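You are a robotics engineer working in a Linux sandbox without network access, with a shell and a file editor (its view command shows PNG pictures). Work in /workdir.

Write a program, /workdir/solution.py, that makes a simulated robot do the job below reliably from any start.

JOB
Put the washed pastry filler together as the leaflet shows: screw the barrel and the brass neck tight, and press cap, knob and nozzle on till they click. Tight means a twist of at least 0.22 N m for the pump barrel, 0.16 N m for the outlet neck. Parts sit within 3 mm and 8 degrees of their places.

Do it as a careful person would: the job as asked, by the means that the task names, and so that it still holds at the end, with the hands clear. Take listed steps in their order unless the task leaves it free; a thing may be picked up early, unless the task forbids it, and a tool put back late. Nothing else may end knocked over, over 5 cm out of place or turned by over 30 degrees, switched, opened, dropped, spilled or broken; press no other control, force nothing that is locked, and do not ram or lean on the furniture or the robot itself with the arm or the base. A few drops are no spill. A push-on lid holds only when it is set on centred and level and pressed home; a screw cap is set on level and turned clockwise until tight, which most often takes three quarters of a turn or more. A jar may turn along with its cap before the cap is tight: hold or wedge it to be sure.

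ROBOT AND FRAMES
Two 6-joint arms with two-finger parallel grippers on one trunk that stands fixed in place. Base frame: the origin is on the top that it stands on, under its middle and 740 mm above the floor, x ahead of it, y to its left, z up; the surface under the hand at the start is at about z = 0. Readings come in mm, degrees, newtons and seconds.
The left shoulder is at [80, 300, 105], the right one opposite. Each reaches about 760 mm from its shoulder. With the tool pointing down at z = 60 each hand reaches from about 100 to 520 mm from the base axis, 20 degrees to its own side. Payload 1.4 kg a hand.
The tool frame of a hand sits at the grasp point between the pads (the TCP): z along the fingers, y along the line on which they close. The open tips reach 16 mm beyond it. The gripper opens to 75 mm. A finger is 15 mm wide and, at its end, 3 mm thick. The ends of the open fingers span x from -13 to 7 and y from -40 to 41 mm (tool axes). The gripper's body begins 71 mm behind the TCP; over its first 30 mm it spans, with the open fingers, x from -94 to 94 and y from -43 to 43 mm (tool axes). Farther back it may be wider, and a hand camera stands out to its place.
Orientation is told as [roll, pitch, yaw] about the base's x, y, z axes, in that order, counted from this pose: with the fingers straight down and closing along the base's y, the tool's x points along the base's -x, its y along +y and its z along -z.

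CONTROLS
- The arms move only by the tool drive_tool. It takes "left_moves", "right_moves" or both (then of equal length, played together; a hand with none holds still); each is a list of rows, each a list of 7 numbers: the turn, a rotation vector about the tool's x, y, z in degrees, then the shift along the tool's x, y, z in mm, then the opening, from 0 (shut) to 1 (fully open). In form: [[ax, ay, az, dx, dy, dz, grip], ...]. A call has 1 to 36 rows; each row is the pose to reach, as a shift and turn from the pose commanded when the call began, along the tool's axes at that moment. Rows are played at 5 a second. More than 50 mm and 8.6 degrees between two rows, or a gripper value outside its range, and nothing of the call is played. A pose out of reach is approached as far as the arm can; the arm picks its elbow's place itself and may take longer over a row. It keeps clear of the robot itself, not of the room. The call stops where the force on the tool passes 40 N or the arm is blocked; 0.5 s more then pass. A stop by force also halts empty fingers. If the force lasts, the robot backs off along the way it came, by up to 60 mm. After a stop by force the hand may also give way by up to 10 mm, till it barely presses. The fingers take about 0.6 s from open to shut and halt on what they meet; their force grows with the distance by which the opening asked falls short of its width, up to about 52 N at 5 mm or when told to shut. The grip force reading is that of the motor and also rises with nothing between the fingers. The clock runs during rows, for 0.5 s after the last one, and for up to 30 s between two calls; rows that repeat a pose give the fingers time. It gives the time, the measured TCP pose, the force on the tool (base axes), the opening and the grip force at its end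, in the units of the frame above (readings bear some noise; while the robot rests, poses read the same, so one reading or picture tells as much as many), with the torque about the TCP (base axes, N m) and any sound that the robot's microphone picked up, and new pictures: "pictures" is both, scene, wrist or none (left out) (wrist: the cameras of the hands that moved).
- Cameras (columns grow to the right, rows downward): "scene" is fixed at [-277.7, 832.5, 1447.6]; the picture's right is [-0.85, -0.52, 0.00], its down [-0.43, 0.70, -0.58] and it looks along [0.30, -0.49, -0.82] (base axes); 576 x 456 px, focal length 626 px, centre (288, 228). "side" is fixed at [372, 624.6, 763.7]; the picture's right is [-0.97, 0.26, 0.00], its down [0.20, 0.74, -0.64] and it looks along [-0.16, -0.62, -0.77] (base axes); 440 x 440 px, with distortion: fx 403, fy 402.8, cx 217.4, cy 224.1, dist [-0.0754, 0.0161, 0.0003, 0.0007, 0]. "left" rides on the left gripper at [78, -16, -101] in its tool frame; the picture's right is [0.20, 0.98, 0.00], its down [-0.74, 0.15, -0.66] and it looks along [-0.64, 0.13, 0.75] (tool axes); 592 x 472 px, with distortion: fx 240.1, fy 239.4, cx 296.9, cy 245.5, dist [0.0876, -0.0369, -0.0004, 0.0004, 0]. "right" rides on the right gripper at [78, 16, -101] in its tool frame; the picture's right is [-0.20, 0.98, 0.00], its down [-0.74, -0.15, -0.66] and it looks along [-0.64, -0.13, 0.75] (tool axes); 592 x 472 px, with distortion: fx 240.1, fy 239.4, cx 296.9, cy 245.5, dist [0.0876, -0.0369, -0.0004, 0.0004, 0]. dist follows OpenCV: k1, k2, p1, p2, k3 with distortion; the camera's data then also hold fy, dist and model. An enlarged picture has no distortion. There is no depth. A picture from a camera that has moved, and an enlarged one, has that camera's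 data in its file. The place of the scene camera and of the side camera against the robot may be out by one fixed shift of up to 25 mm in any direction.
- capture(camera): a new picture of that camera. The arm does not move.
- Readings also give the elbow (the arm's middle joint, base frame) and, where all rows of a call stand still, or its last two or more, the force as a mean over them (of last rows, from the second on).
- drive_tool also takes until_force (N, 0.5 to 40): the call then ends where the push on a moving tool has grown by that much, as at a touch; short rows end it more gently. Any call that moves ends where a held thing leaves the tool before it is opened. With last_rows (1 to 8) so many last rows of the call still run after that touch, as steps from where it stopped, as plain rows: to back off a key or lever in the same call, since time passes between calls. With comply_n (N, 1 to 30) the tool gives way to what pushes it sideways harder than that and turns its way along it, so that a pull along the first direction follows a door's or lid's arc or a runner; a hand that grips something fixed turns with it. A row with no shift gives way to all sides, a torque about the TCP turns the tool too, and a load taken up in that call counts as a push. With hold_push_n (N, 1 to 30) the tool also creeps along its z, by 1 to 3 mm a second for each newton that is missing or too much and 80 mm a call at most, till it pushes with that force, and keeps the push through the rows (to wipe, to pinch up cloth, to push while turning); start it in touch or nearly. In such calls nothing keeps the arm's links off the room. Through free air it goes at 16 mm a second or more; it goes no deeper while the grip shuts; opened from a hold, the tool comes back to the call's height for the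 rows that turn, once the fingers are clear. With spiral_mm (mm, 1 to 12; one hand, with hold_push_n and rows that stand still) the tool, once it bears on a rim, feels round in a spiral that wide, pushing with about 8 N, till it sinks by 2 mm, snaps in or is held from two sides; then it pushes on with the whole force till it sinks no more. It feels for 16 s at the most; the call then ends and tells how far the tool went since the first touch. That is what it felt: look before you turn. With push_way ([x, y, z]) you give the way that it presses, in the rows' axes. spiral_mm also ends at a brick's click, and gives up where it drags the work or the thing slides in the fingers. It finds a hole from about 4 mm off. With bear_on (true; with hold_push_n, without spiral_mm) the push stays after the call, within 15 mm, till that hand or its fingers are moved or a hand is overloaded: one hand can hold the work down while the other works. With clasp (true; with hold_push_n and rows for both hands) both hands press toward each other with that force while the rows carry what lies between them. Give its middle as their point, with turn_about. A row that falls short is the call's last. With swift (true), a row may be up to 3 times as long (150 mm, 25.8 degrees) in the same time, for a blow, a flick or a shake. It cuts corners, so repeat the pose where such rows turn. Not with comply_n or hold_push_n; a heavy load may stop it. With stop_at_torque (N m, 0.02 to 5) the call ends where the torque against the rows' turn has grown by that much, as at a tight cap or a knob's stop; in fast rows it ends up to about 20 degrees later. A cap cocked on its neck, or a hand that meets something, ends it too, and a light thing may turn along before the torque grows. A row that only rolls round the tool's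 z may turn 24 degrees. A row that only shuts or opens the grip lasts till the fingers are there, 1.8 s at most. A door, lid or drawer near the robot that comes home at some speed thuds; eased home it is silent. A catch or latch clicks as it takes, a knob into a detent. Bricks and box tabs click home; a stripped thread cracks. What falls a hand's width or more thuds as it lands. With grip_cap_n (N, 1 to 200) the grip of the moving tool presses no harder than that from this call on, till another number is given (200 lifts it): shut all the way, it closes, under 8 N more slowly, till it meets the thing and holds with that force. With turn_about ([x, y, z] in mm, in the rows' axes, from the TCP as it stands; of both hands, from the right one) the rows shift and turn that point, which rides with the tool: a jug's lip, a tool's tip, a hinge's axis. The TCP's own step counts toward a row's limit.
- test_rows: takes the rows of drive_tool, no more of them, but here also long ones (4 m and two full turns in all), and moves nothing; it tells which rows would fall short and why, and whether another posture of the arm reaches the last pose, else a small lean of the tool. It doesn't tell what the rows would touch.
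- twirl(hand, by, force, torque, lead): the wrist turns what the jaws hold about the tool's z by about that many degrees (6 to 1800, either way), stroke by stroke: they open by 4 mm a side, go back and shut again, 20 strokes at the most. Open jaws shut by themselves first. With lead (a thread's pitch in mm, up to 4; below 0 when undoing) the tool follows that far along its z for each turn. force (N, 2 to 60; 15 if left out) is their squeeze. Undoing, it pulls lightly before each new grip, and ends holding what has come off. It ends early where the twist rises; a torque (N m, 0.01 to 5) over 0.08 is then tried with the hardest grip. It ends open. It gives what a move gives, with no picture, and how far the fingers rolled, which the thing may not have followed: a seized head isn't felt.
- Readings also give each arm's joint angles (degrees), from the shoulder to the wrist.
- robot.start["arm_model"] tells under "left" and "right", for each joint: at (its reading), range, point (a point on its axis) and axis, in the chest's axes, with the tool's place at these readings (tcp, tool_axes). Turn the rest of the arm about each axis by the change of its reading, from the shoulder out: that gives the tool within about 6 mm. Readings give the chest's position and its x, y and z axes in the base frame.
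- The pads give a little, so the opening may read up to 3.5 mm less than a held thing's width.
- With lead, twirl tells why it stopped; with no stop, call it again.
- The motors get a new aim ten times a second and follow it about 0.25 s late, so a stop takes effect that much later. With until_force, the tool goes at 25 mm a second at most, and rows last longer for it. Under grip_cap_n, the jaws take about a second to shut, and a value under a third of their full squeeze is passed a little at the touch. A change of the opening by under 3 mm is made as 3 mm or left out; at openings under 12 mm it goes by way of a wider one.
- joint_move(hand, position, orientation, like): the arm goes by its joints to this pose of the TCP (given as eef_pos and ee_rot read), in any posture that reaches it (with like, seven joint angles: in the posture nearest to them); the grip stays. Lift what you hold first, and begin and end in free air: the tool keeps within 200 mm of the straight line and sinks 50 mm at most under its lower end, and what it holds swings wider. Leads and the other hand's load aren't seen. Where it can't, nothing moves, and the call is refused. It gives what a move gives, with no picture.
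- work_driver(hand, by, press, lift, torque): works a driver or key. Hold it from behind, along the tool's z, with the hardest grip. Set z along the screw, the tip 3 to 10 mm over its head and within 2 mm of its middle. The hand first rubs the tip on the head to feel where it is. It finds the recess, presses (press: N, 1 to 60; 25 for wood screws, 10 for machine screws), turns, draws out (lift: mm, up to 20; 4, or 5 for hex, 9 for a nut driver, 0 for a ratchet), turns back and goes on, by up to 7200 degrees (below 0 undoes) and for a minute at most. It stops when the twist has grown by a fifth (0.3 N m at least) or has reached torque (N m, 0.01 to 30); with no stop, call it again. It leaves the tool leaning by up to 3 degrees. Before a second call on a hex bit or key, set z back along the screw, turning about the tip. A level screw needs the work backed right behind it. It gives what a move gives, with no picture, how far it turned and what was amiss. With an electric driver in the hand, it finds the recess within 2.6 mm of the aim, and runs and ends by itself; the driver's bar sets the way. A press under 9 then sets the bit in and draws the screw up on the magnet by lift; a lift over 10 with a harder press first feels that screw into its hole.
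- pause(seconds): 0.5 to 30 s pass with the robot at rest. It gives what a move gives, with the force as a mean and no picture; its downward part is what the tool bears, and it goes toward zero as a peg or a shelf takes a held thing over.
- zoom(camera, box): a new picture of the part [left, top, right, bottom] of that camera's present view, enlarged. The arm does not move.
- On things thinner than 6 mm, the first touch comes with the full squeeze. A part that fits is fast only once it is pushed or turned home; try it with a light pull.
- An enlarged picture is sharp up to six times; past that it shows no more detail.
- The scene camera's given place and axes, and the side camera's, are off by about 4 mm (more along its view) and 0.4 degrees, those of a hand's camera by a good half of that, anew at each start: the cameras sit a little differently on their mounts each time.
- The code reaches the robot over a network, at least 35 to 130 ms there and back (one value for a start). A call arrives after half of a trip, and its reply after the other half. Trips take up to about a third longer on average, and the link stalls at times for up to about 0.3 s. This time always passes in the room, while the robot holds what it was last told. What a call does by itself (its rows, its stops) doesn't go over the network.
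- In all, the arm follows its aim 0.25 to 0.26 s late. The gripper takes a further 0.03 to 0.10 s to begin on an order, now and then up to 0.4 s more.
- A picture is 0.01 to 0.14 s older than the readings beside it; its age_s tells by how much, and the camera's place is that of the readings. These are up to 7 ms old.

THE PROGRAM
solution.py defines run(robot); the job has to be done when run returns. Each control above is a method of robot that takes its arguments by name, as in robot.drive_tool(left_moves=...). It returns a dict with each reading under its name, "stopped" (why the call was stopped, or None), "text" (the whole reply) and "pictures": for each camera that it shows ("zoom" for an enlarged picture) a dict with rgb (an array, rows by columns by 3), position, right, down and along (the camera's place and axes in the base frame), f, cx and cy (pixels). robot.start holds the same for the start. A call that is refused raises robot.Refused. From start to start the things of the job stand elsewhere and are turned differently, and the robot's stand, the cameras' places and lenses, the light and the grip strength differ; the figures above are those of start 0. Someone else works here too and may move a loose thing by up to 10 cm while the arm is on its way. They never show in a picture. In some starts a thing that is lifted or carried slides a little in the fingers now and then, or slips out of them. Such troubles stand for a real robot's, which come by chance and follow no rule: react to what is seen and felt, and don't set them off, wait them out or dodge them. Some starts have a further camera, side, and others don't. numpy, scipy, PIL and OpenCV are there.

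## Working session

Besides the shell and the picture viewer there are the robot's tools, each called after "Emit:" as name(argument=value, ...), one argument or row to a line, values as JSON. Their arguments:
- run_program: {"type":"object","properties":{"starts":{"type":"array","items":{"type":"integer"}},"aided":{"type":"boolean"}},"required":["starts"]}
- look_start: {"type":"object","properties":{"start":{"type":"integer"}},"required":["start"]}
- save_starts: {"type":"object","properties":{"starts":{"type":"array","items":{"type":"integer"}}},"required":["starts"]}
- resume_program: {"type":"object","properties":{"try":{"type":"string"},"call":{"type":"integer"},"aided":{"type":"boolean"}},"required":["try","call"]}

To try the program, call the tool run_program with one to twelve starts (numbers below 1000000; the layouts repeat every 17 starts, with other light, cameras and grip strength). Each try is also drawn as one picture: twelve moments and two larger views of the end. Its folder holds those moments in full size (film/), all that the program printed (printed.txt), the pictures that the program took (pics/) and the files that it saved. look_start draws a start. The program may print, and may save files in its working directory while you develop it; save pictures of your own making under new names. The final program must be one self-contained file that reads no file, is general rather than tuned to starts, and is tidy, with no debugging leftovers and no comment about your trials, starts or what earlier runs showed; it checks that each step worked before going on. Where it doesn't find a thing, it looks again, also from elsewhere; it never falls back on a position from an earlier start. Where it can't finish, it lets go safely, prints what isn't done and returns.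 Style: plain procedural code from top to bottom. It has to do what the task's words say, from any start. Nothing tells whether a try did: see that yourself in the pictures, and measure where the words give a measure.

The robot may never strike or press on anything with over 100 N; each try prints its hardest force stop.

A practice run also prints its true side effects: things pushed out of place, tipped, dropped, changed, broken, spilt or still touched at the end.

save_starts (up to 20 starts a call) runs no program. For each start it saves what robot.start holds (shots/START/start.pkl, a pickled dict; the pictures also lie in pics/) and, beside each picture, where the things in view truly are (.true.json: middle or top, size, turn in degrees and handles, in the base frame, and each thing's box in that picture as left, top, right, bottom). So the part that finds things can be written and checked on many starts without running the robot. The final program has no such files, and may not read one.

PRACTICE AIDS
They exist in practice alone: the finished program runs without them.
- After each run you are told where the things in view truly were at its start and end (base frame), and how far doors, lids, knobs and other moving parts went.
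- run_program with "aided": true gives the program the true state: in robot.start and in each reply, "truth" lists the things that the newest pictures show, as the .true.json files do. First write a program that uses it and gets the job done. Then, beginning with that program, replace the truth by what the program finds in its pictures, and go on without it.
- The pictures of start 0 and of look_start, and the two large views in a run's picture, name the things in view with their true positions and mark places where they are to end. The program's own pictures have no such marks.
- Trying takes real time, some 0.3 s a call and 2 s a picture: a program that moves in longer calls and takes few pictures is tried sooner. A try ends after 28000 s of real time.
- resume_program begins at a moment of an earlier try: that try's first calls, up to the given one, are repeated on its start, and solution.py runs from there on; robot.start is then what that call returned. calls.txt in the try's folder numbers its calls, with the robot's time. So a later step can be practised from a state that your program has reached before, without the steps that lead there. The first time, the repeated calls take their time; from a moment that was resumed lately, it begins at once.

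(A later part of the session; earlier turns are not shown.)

```bash
cd /workdir; cat src/a_head.py src/b_shapes.py src/c_arm.py
```

```text
"""Assembles the pastry filler with two arms, guided by the hand cameras.

Lengths are in mm, angles in degrees, poses are 4 x 4 matrices. The z axis of a part runs from
the end that goes in first to the end that is on top once it is fitted.
"""
from itertools import islice, product, takewhile
from types import SimpleNamespace as Bag

import cv2
import numpy as np
from scipy.spatial import ConvexHull
from scipy.spatial.transform import Rotation

HANDS = ('left', 'right')
UP = np.array([0.0, 0.0, 1.0])


# ---------------------------------------------------------------- poses

def pose(rot=np.eye(3), at=(0, 0, 0)):
    rot, at = np.asarray(rot, float), np.asarray(at, float)
    out = np.zeros(np.broadcast_shapes(rot.shape[:-2], at.shape[:-1]) + (4, 4))
    out[..., :3, :3], out[..., :3, 3], out[..., 3, 3] = rot, at, 1
    return out


def shift(x, y, z):
    return pose(at=np.stack(np.broadcast_arrays(x, y, z), -1))


def turn(axis, angle):
    """Turn about the x, y or z axis (0, 1, 2)."""
    angle = np.radians(angle)
    i, j = (axis + 1) % 3, (axis + 2) % 3
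    out = np.zeros(np.shape(angle) + (4, 4)) + np.eye(4)
    out[..., i, i] = out[..., j, j] = np.cos(angle)
    out[..., j, i], out[..., i, j] = np.sin(angle), -np.sin(angle)
    return out


def inverse(T):
    rot = np.swapaxes(T[..., :3, :3], -1, -2)
    return pose(rot, -(rot @ T[..., :3, 3:])[..., 0])


def carry(T, points):
    return np.asarray(points, float) @ np.swapaxes(T[..., :3, :3], -1, -2) + (T[:3, 3] if T.ndim == 2 else T[..., None, :3, 3])


def screw(step):
    """Pose from a shift and a rotation vector."""
    return pose(cv2.Rodrigues(np.radians(np.array(step[3:], float)))[0], step[:3])


def unscrew(T):
    return np.r_[T[:3, 3], Rotation.from_matrix(T[:3, :3]).as_rotvec(degrees=True)]


def adjoint(T):
    """Carries a small step from the frame T to the frame in which T is given."""
    rot = T[:3, :3]
    return np.block([[rot, np.cross(T[:3, 3], rot.T).T * np.pi / 180], [0 * rot, rot]])


def length(v):
    return np.sqrt((np.asarray(v) ** 2).sum(-1))


def unit(v):
    return v / (length(v)[..., None] + 1e-12)


def angle_between(a, b):
    return np.degrees(np.arccos(np.clip((unit(a) * unit(b)).sum(-1), -1, 1)))


# ---------------------------------------------------------------- shapes

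def shape(lathes=(), solids=(), holes=(), blur=0.2):
    """lathes: (closed outline of radius and height, (x, y)); solids: corners of convex bodies;
    holes: (x, y, z of the rim, radius); blur: how closely its outline shows in a picture."""
    out = Bag(lathes=[], solids=[], holes=holes, blur=blur)
    cloud = []
    for outline, at in lathes:
        p = np.array(outline, float)
        d = np.roll(p, -1, 0) - p
        low = np.array([0, p[:, 1].min() - 30])
        grid = np.stack(np.mgrid[:2 * p[:, 0].max() + 61, :2 * np.ptp(p[:, 1]) + 121], -1) / 2 + low
        along = np.clip(((grid[:, :, None] - p) * d).sum(-1) / (d * d).sum(-1), 0, 1)
        field = length(grid[:, :, None] - p - along[..., None] * d).min(-1)
        inside = cv2.fillPoly(np.zeros(field.shape, np.uint8), [np.int32(np.round(2 * (p - low)))[:, ::-1].copy()], 1)
        out.lathes.append(Bag(p=p, d=d, n=unit(d[:, ::-1] * [1, -1]), at=np.array([*at, 0.0]), low=low, field=np.where(inside, -field, field)))
        cloud += [(at[0] + r * np.cos(a), at[1] + r * np.sin(a), z) for r, z in p for a in np.arange(12) * np.pi / 6]
    for corners in solids:
        corners = np.array(corners, float)
        hull = ConvexHull(corners)
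        normals = hull.equations[:, :3]
        edges = [[*corners[np.intersect1d(face, hull.simplices[j])], normals[i], normals[j]]
                 for i, face in enumerate(hull.simplices) for j in hull.neighbors[i] if j > i and normals[i] @ normals[j] < 0.9995]
        out.solids.append(Bag(planes=np.unique(hull.equations.round(5), axis=0), edges=np.array(edges)))
        cloud += list(corners)
    out.cloud = np.array(cloud)
    out.skin = out.cloud[ConvexHull(out.cloud).vertices]
    out.low, out.high = out.cloud.min(0), out.cloud.max(0)
    out.middle = (out.low + out.high) / 2
    out.size = length(out.cloud - out.middle).max()
    return out


def turned(outline, **more):
    return shape([(outline, (0, 0))], **more)


def block(x, y, low, high, corner=0.0):
    arc = np.radians([0, 30, 60, 90] if corner else [0])
    return [(i * (x - corner + corner * np.cos(a)), j * (y - corner + corner * np.sin(a)), z)
            for i in (-1, 1) for j in (-1, 1) for a in arc for z in (low, high)]


def holder(x, y, inner, outer, top):
    return [(inner, 12), (outer, 12), (outer, top), (inner, top)], (x, y)


IN, PUMP, OUT = -78, 12, 84
SHAPES = {
    'base': shape(solids=[block(121.7, 59.7, 2.3, 13.7), block(110, 30, 14, 50)],
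                  holes=[(IN, 0, 50, 12.5), (PUMP, 0, 50, 20.5), (OUT, 0, 50, 12.5)]),
    'hopper board': shape([holder(-35, -85, 12.6, 15.6, 17), holder(-45, -15, 35, 38, 15), holder(35, 70, 12.5, 18.2, 23),
                           holder(20, -85, 0, 6, 20), holder(70, -85, 0, 6, 20), holder(60, -25, 0, 16, 20)], [block(99.6, 124.6, 2.4, 11.7, 12)]),
    'pump board': shape([holder(-50, 70, 20.8, 24, 19), holder(30, 70, 15, 18.2, 19), holder(-60, -10, 12.6, 15.8, 19), holder(5, -10, 0, 7, 21),
                         holder(-65, -85, 0, 4, 21), holder(-5, -85, 0, 18.5, 16), holder(60, -80, 0, 10, 15)], [block(104.6, 119.6, 2.4, 11.7, 12)]),
    'leaflet': shape(solids=[[(x, y, z) for x in (-211, 211) for y, z in ((-94.5, 2), (96, 2), (52, 265))]]),
    'stand': shape([([(0, 0), (56, 0), (56, 50), (42, 50), (42, 500), (0, 500)], (0, 0)), holder(60, 300, 0, 46, 85), holder(60, -300, 0, 46, 85)],
                   [np.add(block(40, 107, 0, 12), (60, y, 0)) for y in (-300, 300)]),
    'ball': turned([(7.2 * np.sin(a), 8 - 7.2 * np.cos(a)) for a in np.linspace(0, np.pi, 13)], blur=0.7),
    'cage': turned([(9, 0), (12, 0), (12, 16), (9, 16)], solids=[block(6.5, 2, 16, 46)]),
    'gasket': turned([(11.4, 0), (19.5, 0), (19.5, 5), (11.4, 5)]),
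    'barrel': turned([(15, 0), (19, 0), (20, 1), (20, 74), (19, 75), (15, 75)]),
    'neck': turned([(4.7, 0), (11.8, 0), (11.8, 11), (16, 11), (16, 33), (7.7, 33), (7.7, 44), (6.6, 45), (4.7, 45)]),
    'piston': turned([(0, 0), (14.4, 0), (14.4, 13.7), (4.95, 13.7), (4.95, 113), (3.7, 114.2), (0, 114.2)]),
    'cap': turned([(20.3, 0), (24.5, 0), (24.5, 16), (5.6, 16), (5.6, 10), (20.3, 10)]),
    'knob': turned([(5.2, 0), (11, 0), (16, 6), (16, 20), (11, 25), (0, 25), (0, 14), (5.2, 14)]),
    'nozzle': turned([(8.1, 0), (11.5, 0), (11.5, 20), (4.1, 55), (2, 55), (4, 13), (8.1, 13)]),
    'collar': turned([(12, 0), (27, 0), (27, 13), (24, 13), (24, 4), (12, 4)]),
    'hopper': turned([(9, 0), (11.8, 0), (11.8, 10), (19, 10), (19, 18), (37.9, 44), (37.9, 88), (34.6, 88), (34.6, 44), (9, 18)]),
    'cover': turned([(0, 0), (33.5, 0), (33.5, 6), (40, 6), (40, 10), (9, 10), (9, 29.5), (0, 29.5)]),
}
# For each kind of thing: its colour and the tilts at which it can rest.
LOOKS = {'base': ('grey', [0]), 'hopper board': ('blue', [0]), 'pump board': ('blue', [0]), 'leaflet': ('grey', [0]), 'stand': ('grey', [0]),
         'collar': ('yellow', [0, 25, 155, 180]), 'gasket': ('red', [0]), 'knob': ('red', [0, 90, 180]), 'cage': ('green', [0, 100]),
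         'neck': ('yellow', [0, 90]), 'cover': ('grey', [0, 148]), 'hopper': ('grey', [0, 52, 90, 180]), 'cap': ('black', [0, 18, 180]),
         'barrel': ('grey', [0, 90]), 'nozzle': ('white', [0, 95]), 'piston': ('grey', [0, 95]), 'ball': ('grey', [0])}
FIXTURES = ('base', 'hopper board', 'pump board', 'leaflet', 'stand')
NAMES = [*LOOKS, 'ball 2']


def distance_to(body, points):
    """Distance of points from a shape, in its frame; below 0 inside."""
    out = np.full(len(points), 99.0)
    for lathe in body.lathes:
        cell = 2 * np.c_[np.hypot(points[:, 0] - lathe.at[0], points[:, 1] - lathe.at[1]), points[:, 2] - lathe.low[1]]
        known = np.clip(cell + 0.5, 0, np.array(lathe.field.shape) - 1).astype(int)
        out = np.minimum(out, lathe.field[known[:, 0], known[:, 1]] + np.maximum(length(cell - known) - 1, 0) / 2)
    for solid in body.solids:
        out = np.minimum(out, (points @ solid.planes[:, :3].T + solid.planes[:, 3]).max(1))
    return out


def hidden_by(body, points, eye):
    """Which points the shape hides from the eye, all in its frame."""
    far = length(eye - points)[:, None]
    rays = (eye - points) / far
    hit = np.zeros(len(points), bool)
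    with np.errstate(all='ignore'):
        for lathe in body.lathes:
            near = length(np.cross(lathe.at + UP * lathe.p[:, 1].mean() - points, rays)) < length(lathe.p - [0, lathe.p[:, 1].mean()]).max()
            start, way = points[near] - lathe.at, rays[near]
            r0, z0, dr = lathe.p[:, 0], lathe.p[:, 1], lathe.d[:, 0]
            dz = np.where(np.abs(lathe.d[:, 1]) < 1e-3, 1e-3, lathe.d[:, 1])
            A, B, C = [(u[:, :2] * v[:, :2]).sum(1)[:, None] for u, v in ((way, way), (start, way), (start, start))]
            a, b = dz * r0 + dr * (start[:, 2:] - z0), dr * way[:, 2:]
            qa, qb, qc = dz * dz * A - b * b, dz * dz * B - a * b, dz * dz * C - a * a
            root = np.sqrt(qb * qb - qa * qc)
            for t in ((root - qb) / qa, (-root - qb) / qa):
                r, z = np.sqrt(A * t * t + 2 * B * t + C) - r0, start[:, 2:] + t * way[:, 2:] - z0
                s = (r * dr + z * dz) / (dr * dr + dz * dz)
                hit[near] |= ((t > 0.05) & (t < far[near]) & (s >= 0) & (s <= 1) & (np.abs(r - s * dr) + np.abs(z - s * dz) < 0.05)).any(1)
        for solid in body.solids:
            slope = rays @ solid.planes[:, :3].T
            t = -(points @ solid.planes[:, :3].T + solid.planes[:, 3]) / slope
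            hit |= np.maximum(np.where(slope < 0, t, 0).max(1), 0.05) < np.minimum(np.where(slope >= 0, t, np.inf).min(1), far[:, 0])
        for x, y, z, r in body.holes:
            mouth = points + rays * ((z - points[:, 2]) / rays[:, 2])[:, None]
            hit &= (length(mouth[:, :2] - (x, y)) > r) | (length(points[:, :2] - (x, y)) > r + 1) | (points[:, 2] > z)
    return hit


def edges_of(body, eye, step):
    """Points on the edges that the eye sees, their tangents and outward directions, and which lie on a contour."""
    out = []

    def ring(centre, radius):
        a = np.linspace(0, 2 * np.pi, max(16, int(2 * np.pi * radius / step)), endpoint=False)
        outward = np.c_[np.cos(a), np.sin(a), 0 * a]
        return centre + radius * outward, outward[:, [1, 0, 2]] * [-1, 1, 1], outward

    def line(a, b, outward, contour):
        n = max(1, round(length(b - a) / step))
        ones = np.ones((n, 1))
        out.append((a + (np.arange(n)[:, None] + 0.5) / n * (b - a), ones * unit(b - a), ones * outward, np.full(n, contour)))

    for lathe in body.lathes:
        e = eye - lathe.at
        for i, (r, z) in enumerate(lathe.p):
            before, after = lathe.n[i - 1], lathe.n[i]
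            if r > 0.1:
                points, tangents, outward = ring(lathe.at + z * UP, r)
                n0, n1 = before[0] * outward + before[1] * UP, after[0] * outward + after[1] * UP
                f0, f1 = ((eye - points) * n0).sum(1) > 0, ((eye - points) * n1).sum(1) > 0
                ok = (f0 != f1) | (f0 & (before @ after < 0.85))
                out.append((points[ok], tangents[ok], (n0 + n1)[ok], (f0 != f1)[ok] & (not lathe.at.any())))
            if after[0] > 0.05:
                c = (after[0] * r - after[1] * (e[2] - z)) / (after[0] * np.hypot(e[0], e[1]) + 1e-9)
                for sign in (-1, 1) if abs(c) < 1 else ():
                    a = np.arctan2(e[1], e[0]) + sign * np.arccos(c)
                    outward = np.array([np.cos(a), np.sin(a), 0])
                    start = lathe.at + r * outward + z * UP
                    line(start, start + lathe.d[i, 0] * outward + lathe.d[i, 1] * UP, after[0] * outward + after[1] * UP, not lathe.at.any())
    for solid in body.solids:
        for a, b, n0, n1 in solid.edges:
            f0, f1 = (eye - a) @ n0 > 0, (eye - a) @ n1 > 0
            if f0 != f1 or (f0 and n0 @ n1 < 0.8):
                line(a, b, n0 + n1, f0 != f1)
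    for x, y, z, r in body.holes:
        points, tangents, outward = ring(np.array([x, y, z]), r)
        out.append((points, tangents, UP - outward, np.ones(len(points), bool)))
    points, tangents, outward, contour = [np.concatenate(column) for column in zip(*out)]
    outward = unit(outward)
    ok = ~hidden_by(body, points + 0.2 * outward, eye)
    return points[ok], tangents[ok], outward[ok], contour[ok]


# ---------------------------------------------------------------- arm

LOW = np.array([-140, -88, 2, -88, -88, -118.0])
HIGH = np.array([140, 118, 175, 88, 88, 118.0])
JOINT_AXES = ((2, 1), (1, 1), (1, 1), (1, 1), (0, -1), (2, -1))
JOINT_ZERO = np.array([0, 0, 90, 90, 0, 0.0])
LINKS = (shift(0, 0, 0), shift(20, 0, 41), shift(0, 0, 264), shift(245, 0, 60), shift(0, 0, -74), shift(0, 0, 0))
FLANGE = pose(np.diag([-1, 1, -1]), (-44, 0, -166.3))
MASSES = ((1, 1.0, (0, 0, 132)), (2, 0.6, (0, 0, 0)), (2, 0.8, (122, 0, 30)), (3, 0.8, (0, 0, -37)), (5, 0.7, (0, 0, -76)))
LAG = np.array([0.2, 0.25, 0.3, 0.55, 0.6, 0.85])

OFFSET, FOOT, MOUNT, SAG, PLAY, LOCAL = (slice(a, a + 6) for a in range(0, 36, 6))
SPREAD = np.array([1, 1, 2.5, 2.5, 2, 2.5, 8, 5, 4, 0.5, 0.5, 0.3, 2.5, 2.5, 2.5, 0.3, 0.3, 0.3,
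                   0.01, 0.08, 0.4, 0.5, 0.5, 0.1, 0.03, 0.05, 0.05, 0.06, 0.08, 0.06, 0.1, 0.12, 0.15, 0.25, 0.2, 0.2])
USUAL = np.r_[np.zeros(18), 0, 0, 0.3, 0.5, 0.3, 0, 0, 0, 0, -0.04, -0.1, -0.12, np.zeros(6)]


def chain(q):
    """Frames of the six joints and of the tool, from the arm's foot."""
    frames, T = [], np.eye(4)
    for i, (axis, sign) in enumerate(JOINT_AXES):
        T = T @ LINKS[i] @ turn(axis, sign * (q[..., i] - JOINT_ZERO[i]))
        frames.append(T)
    return frames + [T @ FLANGE]


def unchain(T):
    """Joint angles that put the tool at T, seen from the arm's foot; not a number where it is too far."""
    T = T @ inverse(FLANGE)
    wrist = T[..., :3, 3]
    swing = np.degrees(np.arctan2(wrist[..., 1], wrist[..., 0]))
    M = turn(2, -swing) @ T
    pitch = np.arctan2(M[..., 0, 2], M[..., 2, 2])
    out, up = M[..., 0, 3] + 74 * np.sin(pitch) - 20, M[..., 2, 3] + 74 * np.cos(pitch) - 41
    upper, fore, crook = 264, np.hypot(245, 60), np.degrees(np.arctan2(60, 245))
    with np.errstate(invalid='ignore'):
        bend = np.arccos((out ** 2 + up ** 2 - upper ** 2 - fore ** 2) / (2 * upper * fore))
    shoulder = np.degrees(np.arctan2(out, up) - np.arctan2(fore * np.sin(bend), upper + fore * np.cos(bend)))
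    elbow = np.degrees(bend) + crook
    return np.stack([swing, shoulder, elbow, np.degrees(pitch) + 180 - shoulder - elbow,
                     np.degrees(np.arcsin(np.clip(M[..., 1, 2], -1, 1))), -np.degrees(np.arctan2(M[..., 1, 0], M[..., 1, 1]))], -1)


def weight_torques(q):
    frames = chain(q)
    out = np.zeros(q.shape)
    for link, mass, at in MASSES:
        centre = frames[link][..., :3, :3] @ np.array(at, float) + frames[link][..., :3, 3]
        for i, (axis, sign) in enumerate(JOINT_AXES[:link + 1]):
            lever, about = centre - frames[i][..., :3, 3], sign * frames[i][..., :3, axis]
            out[..., i] += 0.00981 * mass * (lever[..., 0] * about[..., 1] - lever[..., 1] * about[..., 0])
    return out


def joint_errors(w, arm, q):
    x = w.x[arm.slots]
    return x[OFFSET] + x[SAG] * weight_torques(q) + x[PLAY] * arm.way + x[LOCAL]


def foot_pose(w, arm):
    return arm.foot @ screw(w.x[arm.slots][FOOT])


def tool_pose(w, arm, q=None):
    """Where the tool truly is when the joints read q."""
    q = arm.q if q is None else q
    return foot_pose(w, arm) @ chain(q + joint_errors(w, arm, q))[-1]


def camera_pose(w, arm, q=None):
    return tool_pose(w, arm, q) @ arm.mount @ screw(w.x[arm.slots][MOUNT])


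def joints_for(w, arm, T):
    """What the joints have to read for the tool to be truly at T."""
    true = unchain(inverse(foot_pose(w, arm)) @ T)
    return true - joint_errors(w, arm, true - joint_errors(w, arm, true))


def joint_room(q):
    """Degrees left before the nearest joint limit or the stretched elbow."""
    room = np.minimum(q - LOW, HIGH - q).min(-1)
    return np.nan_to_num(np.minimum(room, (q[..., 2] - 24) / 2), nan=-99)


def read(w, reply):
    """Takes in the readings of a reply. What was learnt about the old posture fades with the distance from it."""
    for arm in w.arms.values():
        rot = Rotation.from_euler('xyz', reply[arm.name + '_ee_rot'], degrees=True).as_matrix() @ FLANGE[:3, :3]
        q = unchain(inverse(arm.foot) @ pose(rot, reply[arm.name + '_eef_pos']))
        if arm.q is not None:
            keep = np.exp(-length(q - arm.q) / 80)
            slots = arm.slots[LOCAL]
            w.x[slots] *= keep
            w.P[slots] *= keep
            w.P[:, slots] *= keep
            w.P[slots, slots] += (1 - keep ** 2) * SPREAD[LOCAL] ** 2
        arm.q, arm.gap = q, reply[arm.name + '_finger_gap']
        arm.force = np.array(reply.get(arm.name + '_mean force', reply[arm.name + '_force']))
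    return reply


def lens_of(shot):
    return Bag(focal=np.array([shot['f'], shot.get('fy', shot['f'])]), centre=np.array([shot['cx'], shot['cy']]),
               bend=shot.get('dist', (0, 0)), size=np.array(shot['rgb'].shape[1::-1]))


def new_world(robot):
    """All that is known: w.x holds the errors of both arms and a step for each thing, w.P their covariance."""
    spare = np.zeros(6 * len(NAMES))
    w = Bag(robot=robot, arms={}, things={}, x=np.r_[USUAL, USUAL, spare], P=np.diag(np.r_[SPREAD, SPREAD, spare] ** 2))
    for i, name in enumerate(NAMES):
        kind = name.rstrip(' 2')
        w.things[name] = Bag(name=name, kind=kind, body=SHAPES[kind], colour=LOOKS[kind][0], slots=np.arange(6) + 72 + 6 * i,
                             T=None, holder=None, fitted=False)
    w.base, w.things['stand'].T = w.things['base'], np.eye(4)
    for i, name in enumerate(HANDS):
        foot = pose(at=np.add(robot.start['arm_model'][name]['point'][0], robot.start['chest position']))
        w.arms[name] = Bag(name=name, foot=foot, slots=np.arange(36) + 36 * i, q=None, way=np.zeros(6), grip=1.0, load=None, cast=0)
    read(w, robot.start)
    for arm in w.arms.values():
        shot = robot.start['pictures'][arm.name]
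        arm.mount = inverse(arm.foot @ chain(arm.q)[-1]) @ pose(np.c_[shot['right'], shot['down'], shot['along']], shot['position'])
        arm.mount = screw(unscrew(arm.mount))
        arm.lens = lens_of(shot)
    return w
```

```bash
cd /workdir; cat src/d_see.py
```

```text
# ---------------------------------------------------------------- seeing

FINGER = [(x, y, z) for z, back, thick in ((16, -4.4, 2.8), (-12, -29, 7.4)) for x in (back, 7) for y in (0, thick)]
ROOT = [(x, y, z) for z, back, thick in ((-12, -29, 7.4), (-50, -73, 24), (-60, -98, 24)) for x in (back, 7) for y in (0, thick)]
FINGERS = [shape(solids=[np.multiply(FINGER, (1, side, 1))]) for side in (1, -1)]
ROOTS = [shape(solids=[np.multiply(ROOT, (1, side, 1))]) for side in (1, -1)]
PALM = shape(solids=[[(x, y, z) for x in (-100, 14) for y in (-64, 64) for z in (-54, -140)]])
# The middle and the spread of log(red / green) and log(blue / green), and the range of the brightness.
COLOURS = {'grey': ((0, -0.02), (0.18, 0.27), (-20, 200)), 'white': ((0.02, -0.06), (0.15, 0.22), (33, 200)),
           'black': ((0.02, -0.04), (0.18, 0.24), (-20, 54)), 'blue': ((-0.38, 0.34), (0.22, 0.22), (-20, 200)),
           'red': ((1.15, -0.2), (0.55, 0.5), (-20, 200)), 'green': ((-0.7, -0.65), (0.65, 0.55), (-20, 200)),
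           'yellow': ((0.3, -1.6), (0.35, 0.95), (-20, 200))}
BOARD_BLUE = (-0.34, 0.31)


def picture(w, arm, box=None):
    """A picture from the arm's camera: the whole view, or a box of it enlarged."""
    reply = w.robot.capture(camera=arm.name) if box is None else w.robot.zoom(camera=arm.name, box=[int(v) for v in box])
    shot = reply['pictures'][arm.name if box is None else 'zoom']
    keep_state(w, arm, shot)  #DEV
    rgb = cv2.GaussianBlur(shot['rgb'].astype(np.float32) / 255, (0, 0), 0.7)
    levels = np.log(rgb + 0.02)
    chroma = levels[..., ::2] - levels[..., 1:2]
    off_blue = chroma[::4, ::4].reshape(-1, 2) - BOARD_BLUE
    board = length(off_blue) < 0.25
    if board.mean() > 0.03:
        arm.cast = np.median(off_blue[board], 0).astype(np.float32)
    return Bag(arm=arm, q=arm.q, gap=arm.gap, lens=lens_of(shot), pose=camera_pose(w, arm), lab=cv2.cvtColor(rgb, cv2.COLOR_RGB2Lab),
               rgb=rgb,  #DEV
               chroma=(chroma - arm.cast).astype(np.float16), tints={})


def project(lens, points):
    """Pixels of points in the camera's frame, and which of them are in the picture."""
    flat = points[..., :2] / np.maximum(points[..., 2:], 1)
    square = np.minimum((flat ** 2).sum(-1, keepdims=True), 2.6)
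    pixels = lens.centre + lens.focal * flat * (1 + square * (lens.bend[0] + square * lens.bend[1]))
    return pixels, (points[..., 2] > 20) & (pixels > 3).all(-1) & (pixels < lens.size - 3).all(-1)


def sample(image, pixels):
    flat = (pixels - 0.5).astype(np.float32).reshape(-1, 2)
    flat = np.resize(flat, (len(flat) // 1000 + 1, 1000, 2))
    out = cv2.remap(image, flat, None, cv2.INTER_LINEAR, borderMode=cv2.BORDER_REPLICATE)
    return out.reshape(-1, *image.shape[2:])[:pixels.size // 2].reshape(pixels.shape[:-1] + image.shape[2:])


def tint(pic, colour):
    """How well each pixel has the colour, from 0 to 1."""
    if colour not in pic.tints:
        middle, spread, (dark, bright) = map(np.float32, COLOURS[colour])
        off = np.minimum(length((np.maximum(pic.chroma, -1.6) - middle) / spread), 3)
        light = pic.lab[..., 0]
        pic.tints[colour] = np.clip((light - dark) / 12, 0, 1) * np.clip((bright - light) / 12, 0, 1) / (1 + off ** 12)
    return pic.tints[colour]


def hand_shapes(tool, gap):
    sides = [tool @ shift(0, side * gap / 2, 0) for side in (1, -1)]
    return [*zip(FINGERS, sides), *zip(ROOTS, sides), (PALM, tool)]


def in_front(blockers, points):
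    """Which points, in the camera's frame, are hidden by the blockers."""
    hit = np.zeros(len(points), bool)
    for body, T in blockers:
        middle = carry(T, body.middle)
        near = ~hit & (length(np.cross(unit(points), middle)) < body.size) & (length(points) > length(middle) - body.size)
        if near.any():
            back = inverse(T)
            hit[near] = hidden_by(body, carry(back, points[near]), back[:3, 3])
    return hit


def visible_edges(pic, body, T, blockers):
    """The edge points of a shape in a picture, and how a small step of the shape moves them outward."""
    eye = inverse(T)[:3, 3]
    scale = pic.lens.focal[0] / length(eye - body.middle)
    step = max(4 / scale, min(body.size / 25, 5))
    points, tangents, outward, contour = edges_of(body, eye, step)
    pixels, ok = project(pic.lens, carry(T, points))
    ok[ok] = ~in_front(blockers, carry(T, points[ok] + 0.5 * outward[ok]))
    points, pixels = points[ok], pixels[ok]
    slopes = np.stack([project(pic.lens, carry(T, points + 0.01 * axis))[0] - pixels for axis in np.eye(3)], -1) * 100
    normals = unit(np.einsum('nij,nj->ni', slopes, tangents[ok]))[:, ::-1] * [-1, 1]
    pull = np.einsum('ni,nij->nj', normals, slopes)
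    sign = np.where((pull * outward[ok]).sum(1) < 0, -1, 1)[:, None]
    return Bag(pixels=pixels, normals=normals * sign, weight=np.where(contour[ok], 1, 0.4), contour=contour[ok], scale=scale,
               share=min(1, ok.sum() / min(len(ok), 500 / step)),
               slope=np.c_[pull, np.cross(points, pull) * np.pi / 180] * sign)


def edge_marks(pic, edges, reach, colour):
    """Offsets and strengths of the clearest edges along each normal that have the colour on their inner side."""
    offsets = np.arange(-reach - 3, reach + 4.0)
    spots = edges.pixels[:, None] + offsets[:, None] * edges.normals[:, None]
    aside = 1.5 * edges.normals[:, None, ::-1] * [-1, 1]
    values = (sample(pic.lab, spots - aside) + sample(pic.lab, spots) + sample(pic.lab, spots + aside)) / 3
    change = length(values[:, 3:-1] - values[:, 1:-3])
    a, b, c = change[:, :-2], change[:, 1:-1], change[:, 2:]
    strength = np.where((b >= a) & (b > c), b * b / (b * b + (9 if colour == 'blue' else 25)), 0) * (0.25 + 0.75 * sample(tint(pic, colour), spots[:, :-6] + 0.5 * edges.normals[:, None]))
    places = offsets[3:-3] + 0.5 * (a - c) / np.minimum(a - 2 * b + c, -1e-6)
    best = np.argsort(-strength, axis=1)[:, :3 + reach // 10]
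    return np.take_along_axis(places, best, 1), np.take_along_axis(strength, best, 1)


def fit(pic, body, colour, T, doubt, blockers, start=None):
    """Lays the edges of a shape that is expected at T, with the covariance doubt, on those of the picture.

    Returns the step from T, the information that the picture gives on it, and how well the edges agree."""
    step, firmness, rng = np.zeros(6) if start is None else unscrew(inverse(T) @ start), np.linalg.inv(doubt), np.random.default_rng(0)
    for stage in range(start is not None, 3):
        edges = visible_edges(pic, body, T @ screw(step), blockers)
        if len(edges.pixels) < 12:
            return None
        J, fine = edges.slope, max(0.6, body.blur * edges.scale)
        spread = np.percentile(np.sqrt(((J @ doubt) * J).sum(1)), 85) if stage == 0 else 2.5 * fine / stage
        places, strength = edge_marks(pic, edges, int(np.clip(2.8 * spread + 2 * fine, 4, 70)), colour)
        tries = np.zeros((1, 6))
        if spread > 3 * fine:
            tries = np.r_[tries, rng.multivariate_normal(np.zeros(6), doubt, int(min(60, 4 * spread / fine)))]
        for blur in np.geomspace(max(fine, 0.45 * spread), fine, 12 if len(tries) > 1 else 5):
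            misses = places - (tries @ J.T)[..., None]
            likely = strength * np.exp(-0.5 * (misses / blur) ** 2)
            share = likely / (likely.sum(-1, keepdims=True) + 0.25) * edges.weight[:, None] / (6 * blur * blur)
            information = (J.T * share.sum(-1)[:, None]) @ J
            tries = np.linalg.solve(information + firmness, ((share * places).sum(-1) @ J - firmness @ step)[..., None])[..., 0]
        agree = (strength * np.exp(-0.5 * ((places - (tries @ J.T)[..., None]) / (1.5 * fine)) ** 2)).max(-1) @ edges.weight
        best = np.argmax(agree - (((tries + step) @ firmness) * (tries + step)).sum(1))
        step = step + tries[best]
        if len(tries) == 1 and np.abs(J @ tries[0]).max() < 2 * fine:
            break
    return Bag(step=step, information=information[best], match=agree[best] / edges.weight.sum(), share=edges.share,
               surprise=step @ firmness @ step)


def tool_slopes(w, arm, camera=False):
    """How the tool or the camera moves, in the world, with each unknown of its arm."""
    foot = foot_pose(w, arm)
    frames = chain(arm.q + joint_errors(w, arm, arm.q))
    joints = np.array([sign * adjoint(foot @ frame)[:, 3 + axis] for frame, (axis, sign) in zip(frames, JOINT_AXES)]).T
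    return np.c_[joints, adjoint(foot), camera * adjoint(camera_pose(w, arm)), joints * weight_torques(arm.q), joints * arm.way, joints]


def place_of(w, thing):
    """The pose of a thing in the world. Its own T is told from the hand that holds it, or from the base once it is fitted."""
    return tool_pose(w, thing.holder) @ thing.T if thing.holder else w.base.T @ thing.T if thing.fitted else thing.T


def middle_of(w, thing):
    return carry(place_of(w, thing), thing.body.middle)


def spread_about(frame, spread):
    """Covariance of a pose that is unsure by so much along and about the axes of a frame on it."""
    return adjoint(frame) @ np.diag(np.square(np.array(spread, float))) @ adjoint(frame).T


def about_middle(body, spread):
    return spread_about(pose(at=body.middle), spread)


def put(w, thing, T, spread, holder=None, fitted=False):
    """Believes a thing to be at T, apart from all that was known before."""
    thing.T, thing.holder, thing.fitted = T, holder, fitted
    w.P[thing.slots] = w.P[:, thing.slots] = 0
    unsettle(w, thing, spread)


def unsettle(w, thing, spread):
    """Adds doubt to a thing's pose: along its own axes, or along the tool's at the pads if it is held."""
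    frame = inverse(thing.T) @ shift(0, 0, 8) if thing.holder else pose(at=thing.body.middle)
    w.P[np.ix_(thing.slots, thing.slots)] += spread_about(frame, spread)


def blockers_of(w, pic, thing):
    """What may hide a thing: shapes and their poses in the camera's frame."""
    back = inverse(pic.pose)
    out = hand_shapes(inverse(pic.arm.mount @ screw(w.x[pic.arm.slots][MOUNT])), pic.gap)
    other = w.arms[HANDS[pic.arm.name == 'left']]
    if pic.q is pic.arm.q:
        out += hand_shapes(back @ tool_pose(w, other), other.gap)
    return out + [(t.body, back @ place_of(w, t)) for t in w.things.values() if t is not thing and t.T is not None]


def expect(w, pic, thing, alone):
    """The pose of a thing in the camera's frame, how it hangs on the unknowns, and its covariance."""
    A = np.zeros((6, len(w.x)))
    A[:, thing.slots] = np.eye(6)
    T = place_of(w, thing)
    if not alone:
        pic.pose = camera_pose(w, pic.arm)
        A[:, pic.arm.slots] -= adjoint(inverse(T)) @ tool_slopes(w, pic.arm, camera=True)
        if thing.holder:
            A[:, thing.holder.slots] += adjoint(inverse(T)) @ tool_slopes(w, thing.holder)
        if thing.fitted:
            A[:, w.base.slots] += adjoint(inverse(thing.T))
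    return inverse(pic.pose) @ T, A, A @ w.P @ A.T + about_middle(thing.body, [1.2 if alone else 0.2] * 3 + [12 / thing.body.size] * 3)


def learn(w, A, doubt, found):
    """Kalman update of the arms' errors and the things' poses from one fit."""
    link = w.P @ A.T
    w.x += link @ np.linalg.solve(doubt, found.step)
    w.P -= link @ np.linalg.solve(np.eye(6) + found.information @ doubt, found.information) @ link.T
    w.P = (w.P + w.P.T) / 2
    for thing in w.things.values():
        if thing.T is not None:
            thing.T = thing.T @ screw(w.x[thing.slots])
        w.x[thing.slots] = 0


def follow(w, pic, thing, alone=False, least=0.36, start=None):
    """Fits one thing in a picture and, if it agrees, learns from it: about the thing alone, or about the arms as well."""
    T, A, doubt = expect(w, pic, thing, alone)
    found = fit(pic, thing.body, thing.colour, T, doubt, blockers_of(w, pic, thing), start)
    if found:
        found.good = found.match > least and found.surprise < 40 and found.share > 0.35
        if found.good:
            learn(w, A, doubt, found)
            pic.pose = pic.pose if alone else camera_pose(w, pic.arm)
    return found


def follow_fingers(w, pic):
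    """Learns how the camera sits on the hand from the fingers in its picture."""
    for side in (0, 1):
        hand = blockers_of(w, pic, None)[:5]
        body, T = hand.pop(side)
        A = np.zeros((6, len(w.x)))
        A[:, pic.arm.slots[MOUNT]] = -adjoint(inverse(T))
        doubt = A @ w.P @ A.T + about_middle(body, [0.2] * 3 + [0.5] * 3)
        found = fit(pic, body, 'black', T, doubt, hand)
        if found and found.match > 0.4:
            learn(w, A, doubt, found)


# ---------------------------------------------------------------- finding

def ground_at(w, xy):
    """Height of the table, or of the board or base that stands on it."""
    heights = np.array([0, 12, 14, 50.0])
    points = np.c_[np.tile(xy[:2], (4, 1)), heights - 1]
    inside = [(carry(inverse(t.T), points) @ solid.planes[:, :3].T + solid.planes[:, 3]).max(1) < 0
              for t in map(w.things.get, FIXTURES[:3]) if t.T is not None for solid in t.body.solids]
    return (heights * np.any(inside, 0)).max()


def at_rest(w, body, rot, xy):
    """The pose of a shape that is turned by rot and rests on the ground with its middle at xy."""
    T = rot @ pose(at=-body.middle)
    return shift(xy[0], xy[1], ground_at(w, xy) - carry(T, body.cloud)[:, 2].min()) @ T


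def colour_map(w, pic, thing, points, unknown=0.3):
    """How well the picture shows the thing's colour at these points of the world."""
    local = carry(inverse(pic.pose), points.reshape(-1, 3))
    pixels, ok = project(pic.lens, local)
    values = np.full(len(local), unknown, np.float32)
    values[ok] = sample(tint(pic, thing.colour), pixels[ok])
    ok &= values > 0.3
    grounds = [SHAPES[name] for name in FIXTURES[thing.colour in ('grey', 'white'):3]]
    blockers = [(body, T) for body, T in blockers_of(w, pic, thing) if not any(body is ground for ground in grounds)]
    values[np.nonzero(ok)[0][in_front(blockers, 3 * local[ok])]] = unknown
    return values.reshape(points.shape[:-1])


def stencil(pic, body, T, points):
    """Weights over a grid of points: the mean inside the shape's silhouette less the mean round it."""
    back = inverse(T)
    eye = carry(back, pic.pose[:3, 3])
    inside = hidden_by(body, 2 * carry(back, points.reshape(-1, 3)) - eye, eye).reshape(points.shape[:-1]).astype(np.float32)
    round_it = cv2.dilate(inside, np.ones((5, 5))) - inside
    return inside / max(inside.sum(), 1) - round_it / max(round_it.sum(), 1)


def grid_round(xy, level, cell, count):
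    steps = np.arange(-count, count + 1) * cell
    return np.stack(np.broadcast_arrays(xy[0] + steps[:, None], xy[1] + steps, level), -1)


def best_views(w, pics, point, count):
    """The pictures that show a point largest, with nothing known in front of it."""
    pics = sorted(pics, key=lambda pic: length(pic.pose[:3, 3] - point) ** 2 / pic.lens.focal[0] / max(pic.pose[2, 3] - point[2], 1))
    local = [carry(inverse(pic.pose), [point]) for pic in pics]
    return list(islice((pic for pic, at in zip(pics, local) if project(pic.lens, at)[1][0] and not in_front(blockers_of(w, pic, None)[:5], at)[0]), count))


def seeds(w, thing, pics, centre, radius):
    """Patches of the thing's colour and about its size on which the pictures agree, clearest first."""
    body, out = thing.body, []
    cell = max(3.5, body.size / 12)
    blur = max(min(body.high[0], 0.4 * body.size) * 0.6, 4.5) / cell
    for level in {'barrel': (25, 85), 'hopper': (40, 90), 'ball': (12, 27)}.get(thing.kind, [20]):
        points = grid_round(centre, level, cell, int(radius / cell))
        maps = np.array([colour_map(w, pic, thing, points, np.nan) for pic in pics])
        values = np.nansum(maps, 0) / (np.isfinite(maps).sum(0) + 0.6)
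        blob = cv2.GaussianBlur(values, (0, 0), blur) - cv2.GaussianBlur(values, (0, 0), 3 * blur)
        peaks = (blob > 0.08) & (blob == cv2.dilate(blob, np.ones((int(5 * blur) | 1,) * 2)))
        free = [distance_to(t.body, carry(inverse(place_of(w, t)), points[peaks])) > 3 for t in w.things.values()
                if t.T is not None and t.name not in FIXTURES[:3]]
        out += list(zip(blob[peaks] * np.all(free, 0), points[peaks]))
    return [at for score, at in sorted(out, key=lambda seed: -seed[0]) if score]


def guesses(w, thing, pics, centre, radius):
    """Resting poses whose silhouettes cover patches of the thing's colour, best first."""
    body, cell, out = thing.body, thing.body.size / 9, []
    rests = [turn(2, yaw) @ turn(1, tilt) for tilt in LOOKS[thing.kind][1]
             for yaw in (range(0, 360, 15 if body.size > 55 else 30) if tilt % 180 or body.solids else [0])]
    for at in seeds(w, thing, pics, centre, radius)[:min(30, 6 + 150 // len(rests))]:
        window = grid_round(at, at[2], cell, 22)
        views = [(pic, colour_map(w, pic, thing, window)) for pic in best_views(w, pics, at, 3)]
        for rot in rests if views else ():
            T = at_rest(w, body, rot, at)
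            scores = sum(cv2.matchTemplate(values, stencil(pic, body, T, window[8:-8, 8:-8]), cv2.TM_CCORR) for pic, values in views)
            best = np.unravel_index(scores.argmax(), scores.shape)
            out.append((scores[best] / (len(views) + 0.2), at_rest(w, body, rot, at[:2] + (np.array(best) - 8) * cell)))
    return sorted(out, key=lambda guess: -guess[0])


def agreement(w, thing, pics):
    """Fits the thing in the pictures. Says how well edges and colour agree there, from 0 to about 1."""
    body, marks = thing.body, []
    for pic in pics:
        found = follow(w, pic, thing, alone=True, least=0.25)
        if found and found.share > 0.35:
            at = middle_of(w, thing)
            window = grid_round(at, at[2], body.size / 9, 14)
            cover = (colour_map(w, pic, thing, window) * stencil(pic, body, place_of(w, thing), window)).sum()
            marks.append((found.share, (found.match + cover) / 2 * (1 if found.surprise < 40 else 0.5)))
    return sum(share * mark for share, mark in marks) / (sum(share for share, _ in marks) + 0.15)


def best_of(w, thing, poses, pics, spread, least):
    """Fits the thing from each of the poses and believes the best. Returns how well it was seen, or 0 and forgets it."""
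    best = (least, None)
    for T in poses:
        views = pics if thing.name in FIXTURES else best_views(w, pics, carry(T, thing.body.middle), 4)
        put(w, thing, T, spread)
        agreement(w, thing, views)
        put(w, thing, thing.T, np.divide(spread, 3))
        best = max(best, (agreement(w, thing, views), thing.T), key=lambda pair: pair[0])
    put(w, thing, best[1], np.divide(spread, 2.5))
    return 0 if best[1] is None else best[0]


def find(w, thing, pics, centre, radius, least=0.35):
    """Looks for a thing within a square of the table."""
    put(w, thing, None, [0] * 6)
    body, poses = thing.body, []
    for score, T in guesses(w, thing, pics, centre, radius):
        alike = [other for other in poses if length(carry(T, body.middle) - carry(other, body.middle)) < body.size / 2]
        same = [other for other in alike if angle_between(T[:3, :3].T, other[:3, :3].T).max() < 20]
        if score > 0.15 and len(poses) < 10 and len(alike) < 5 and not same:
            poses.append(T)
    return best_of(w, thing, poses, pics, [10, 10, 8, 3, 3, 6] if thing.name in FIXTURES else [4, 4, 5, 11, 11, 25], least)
```

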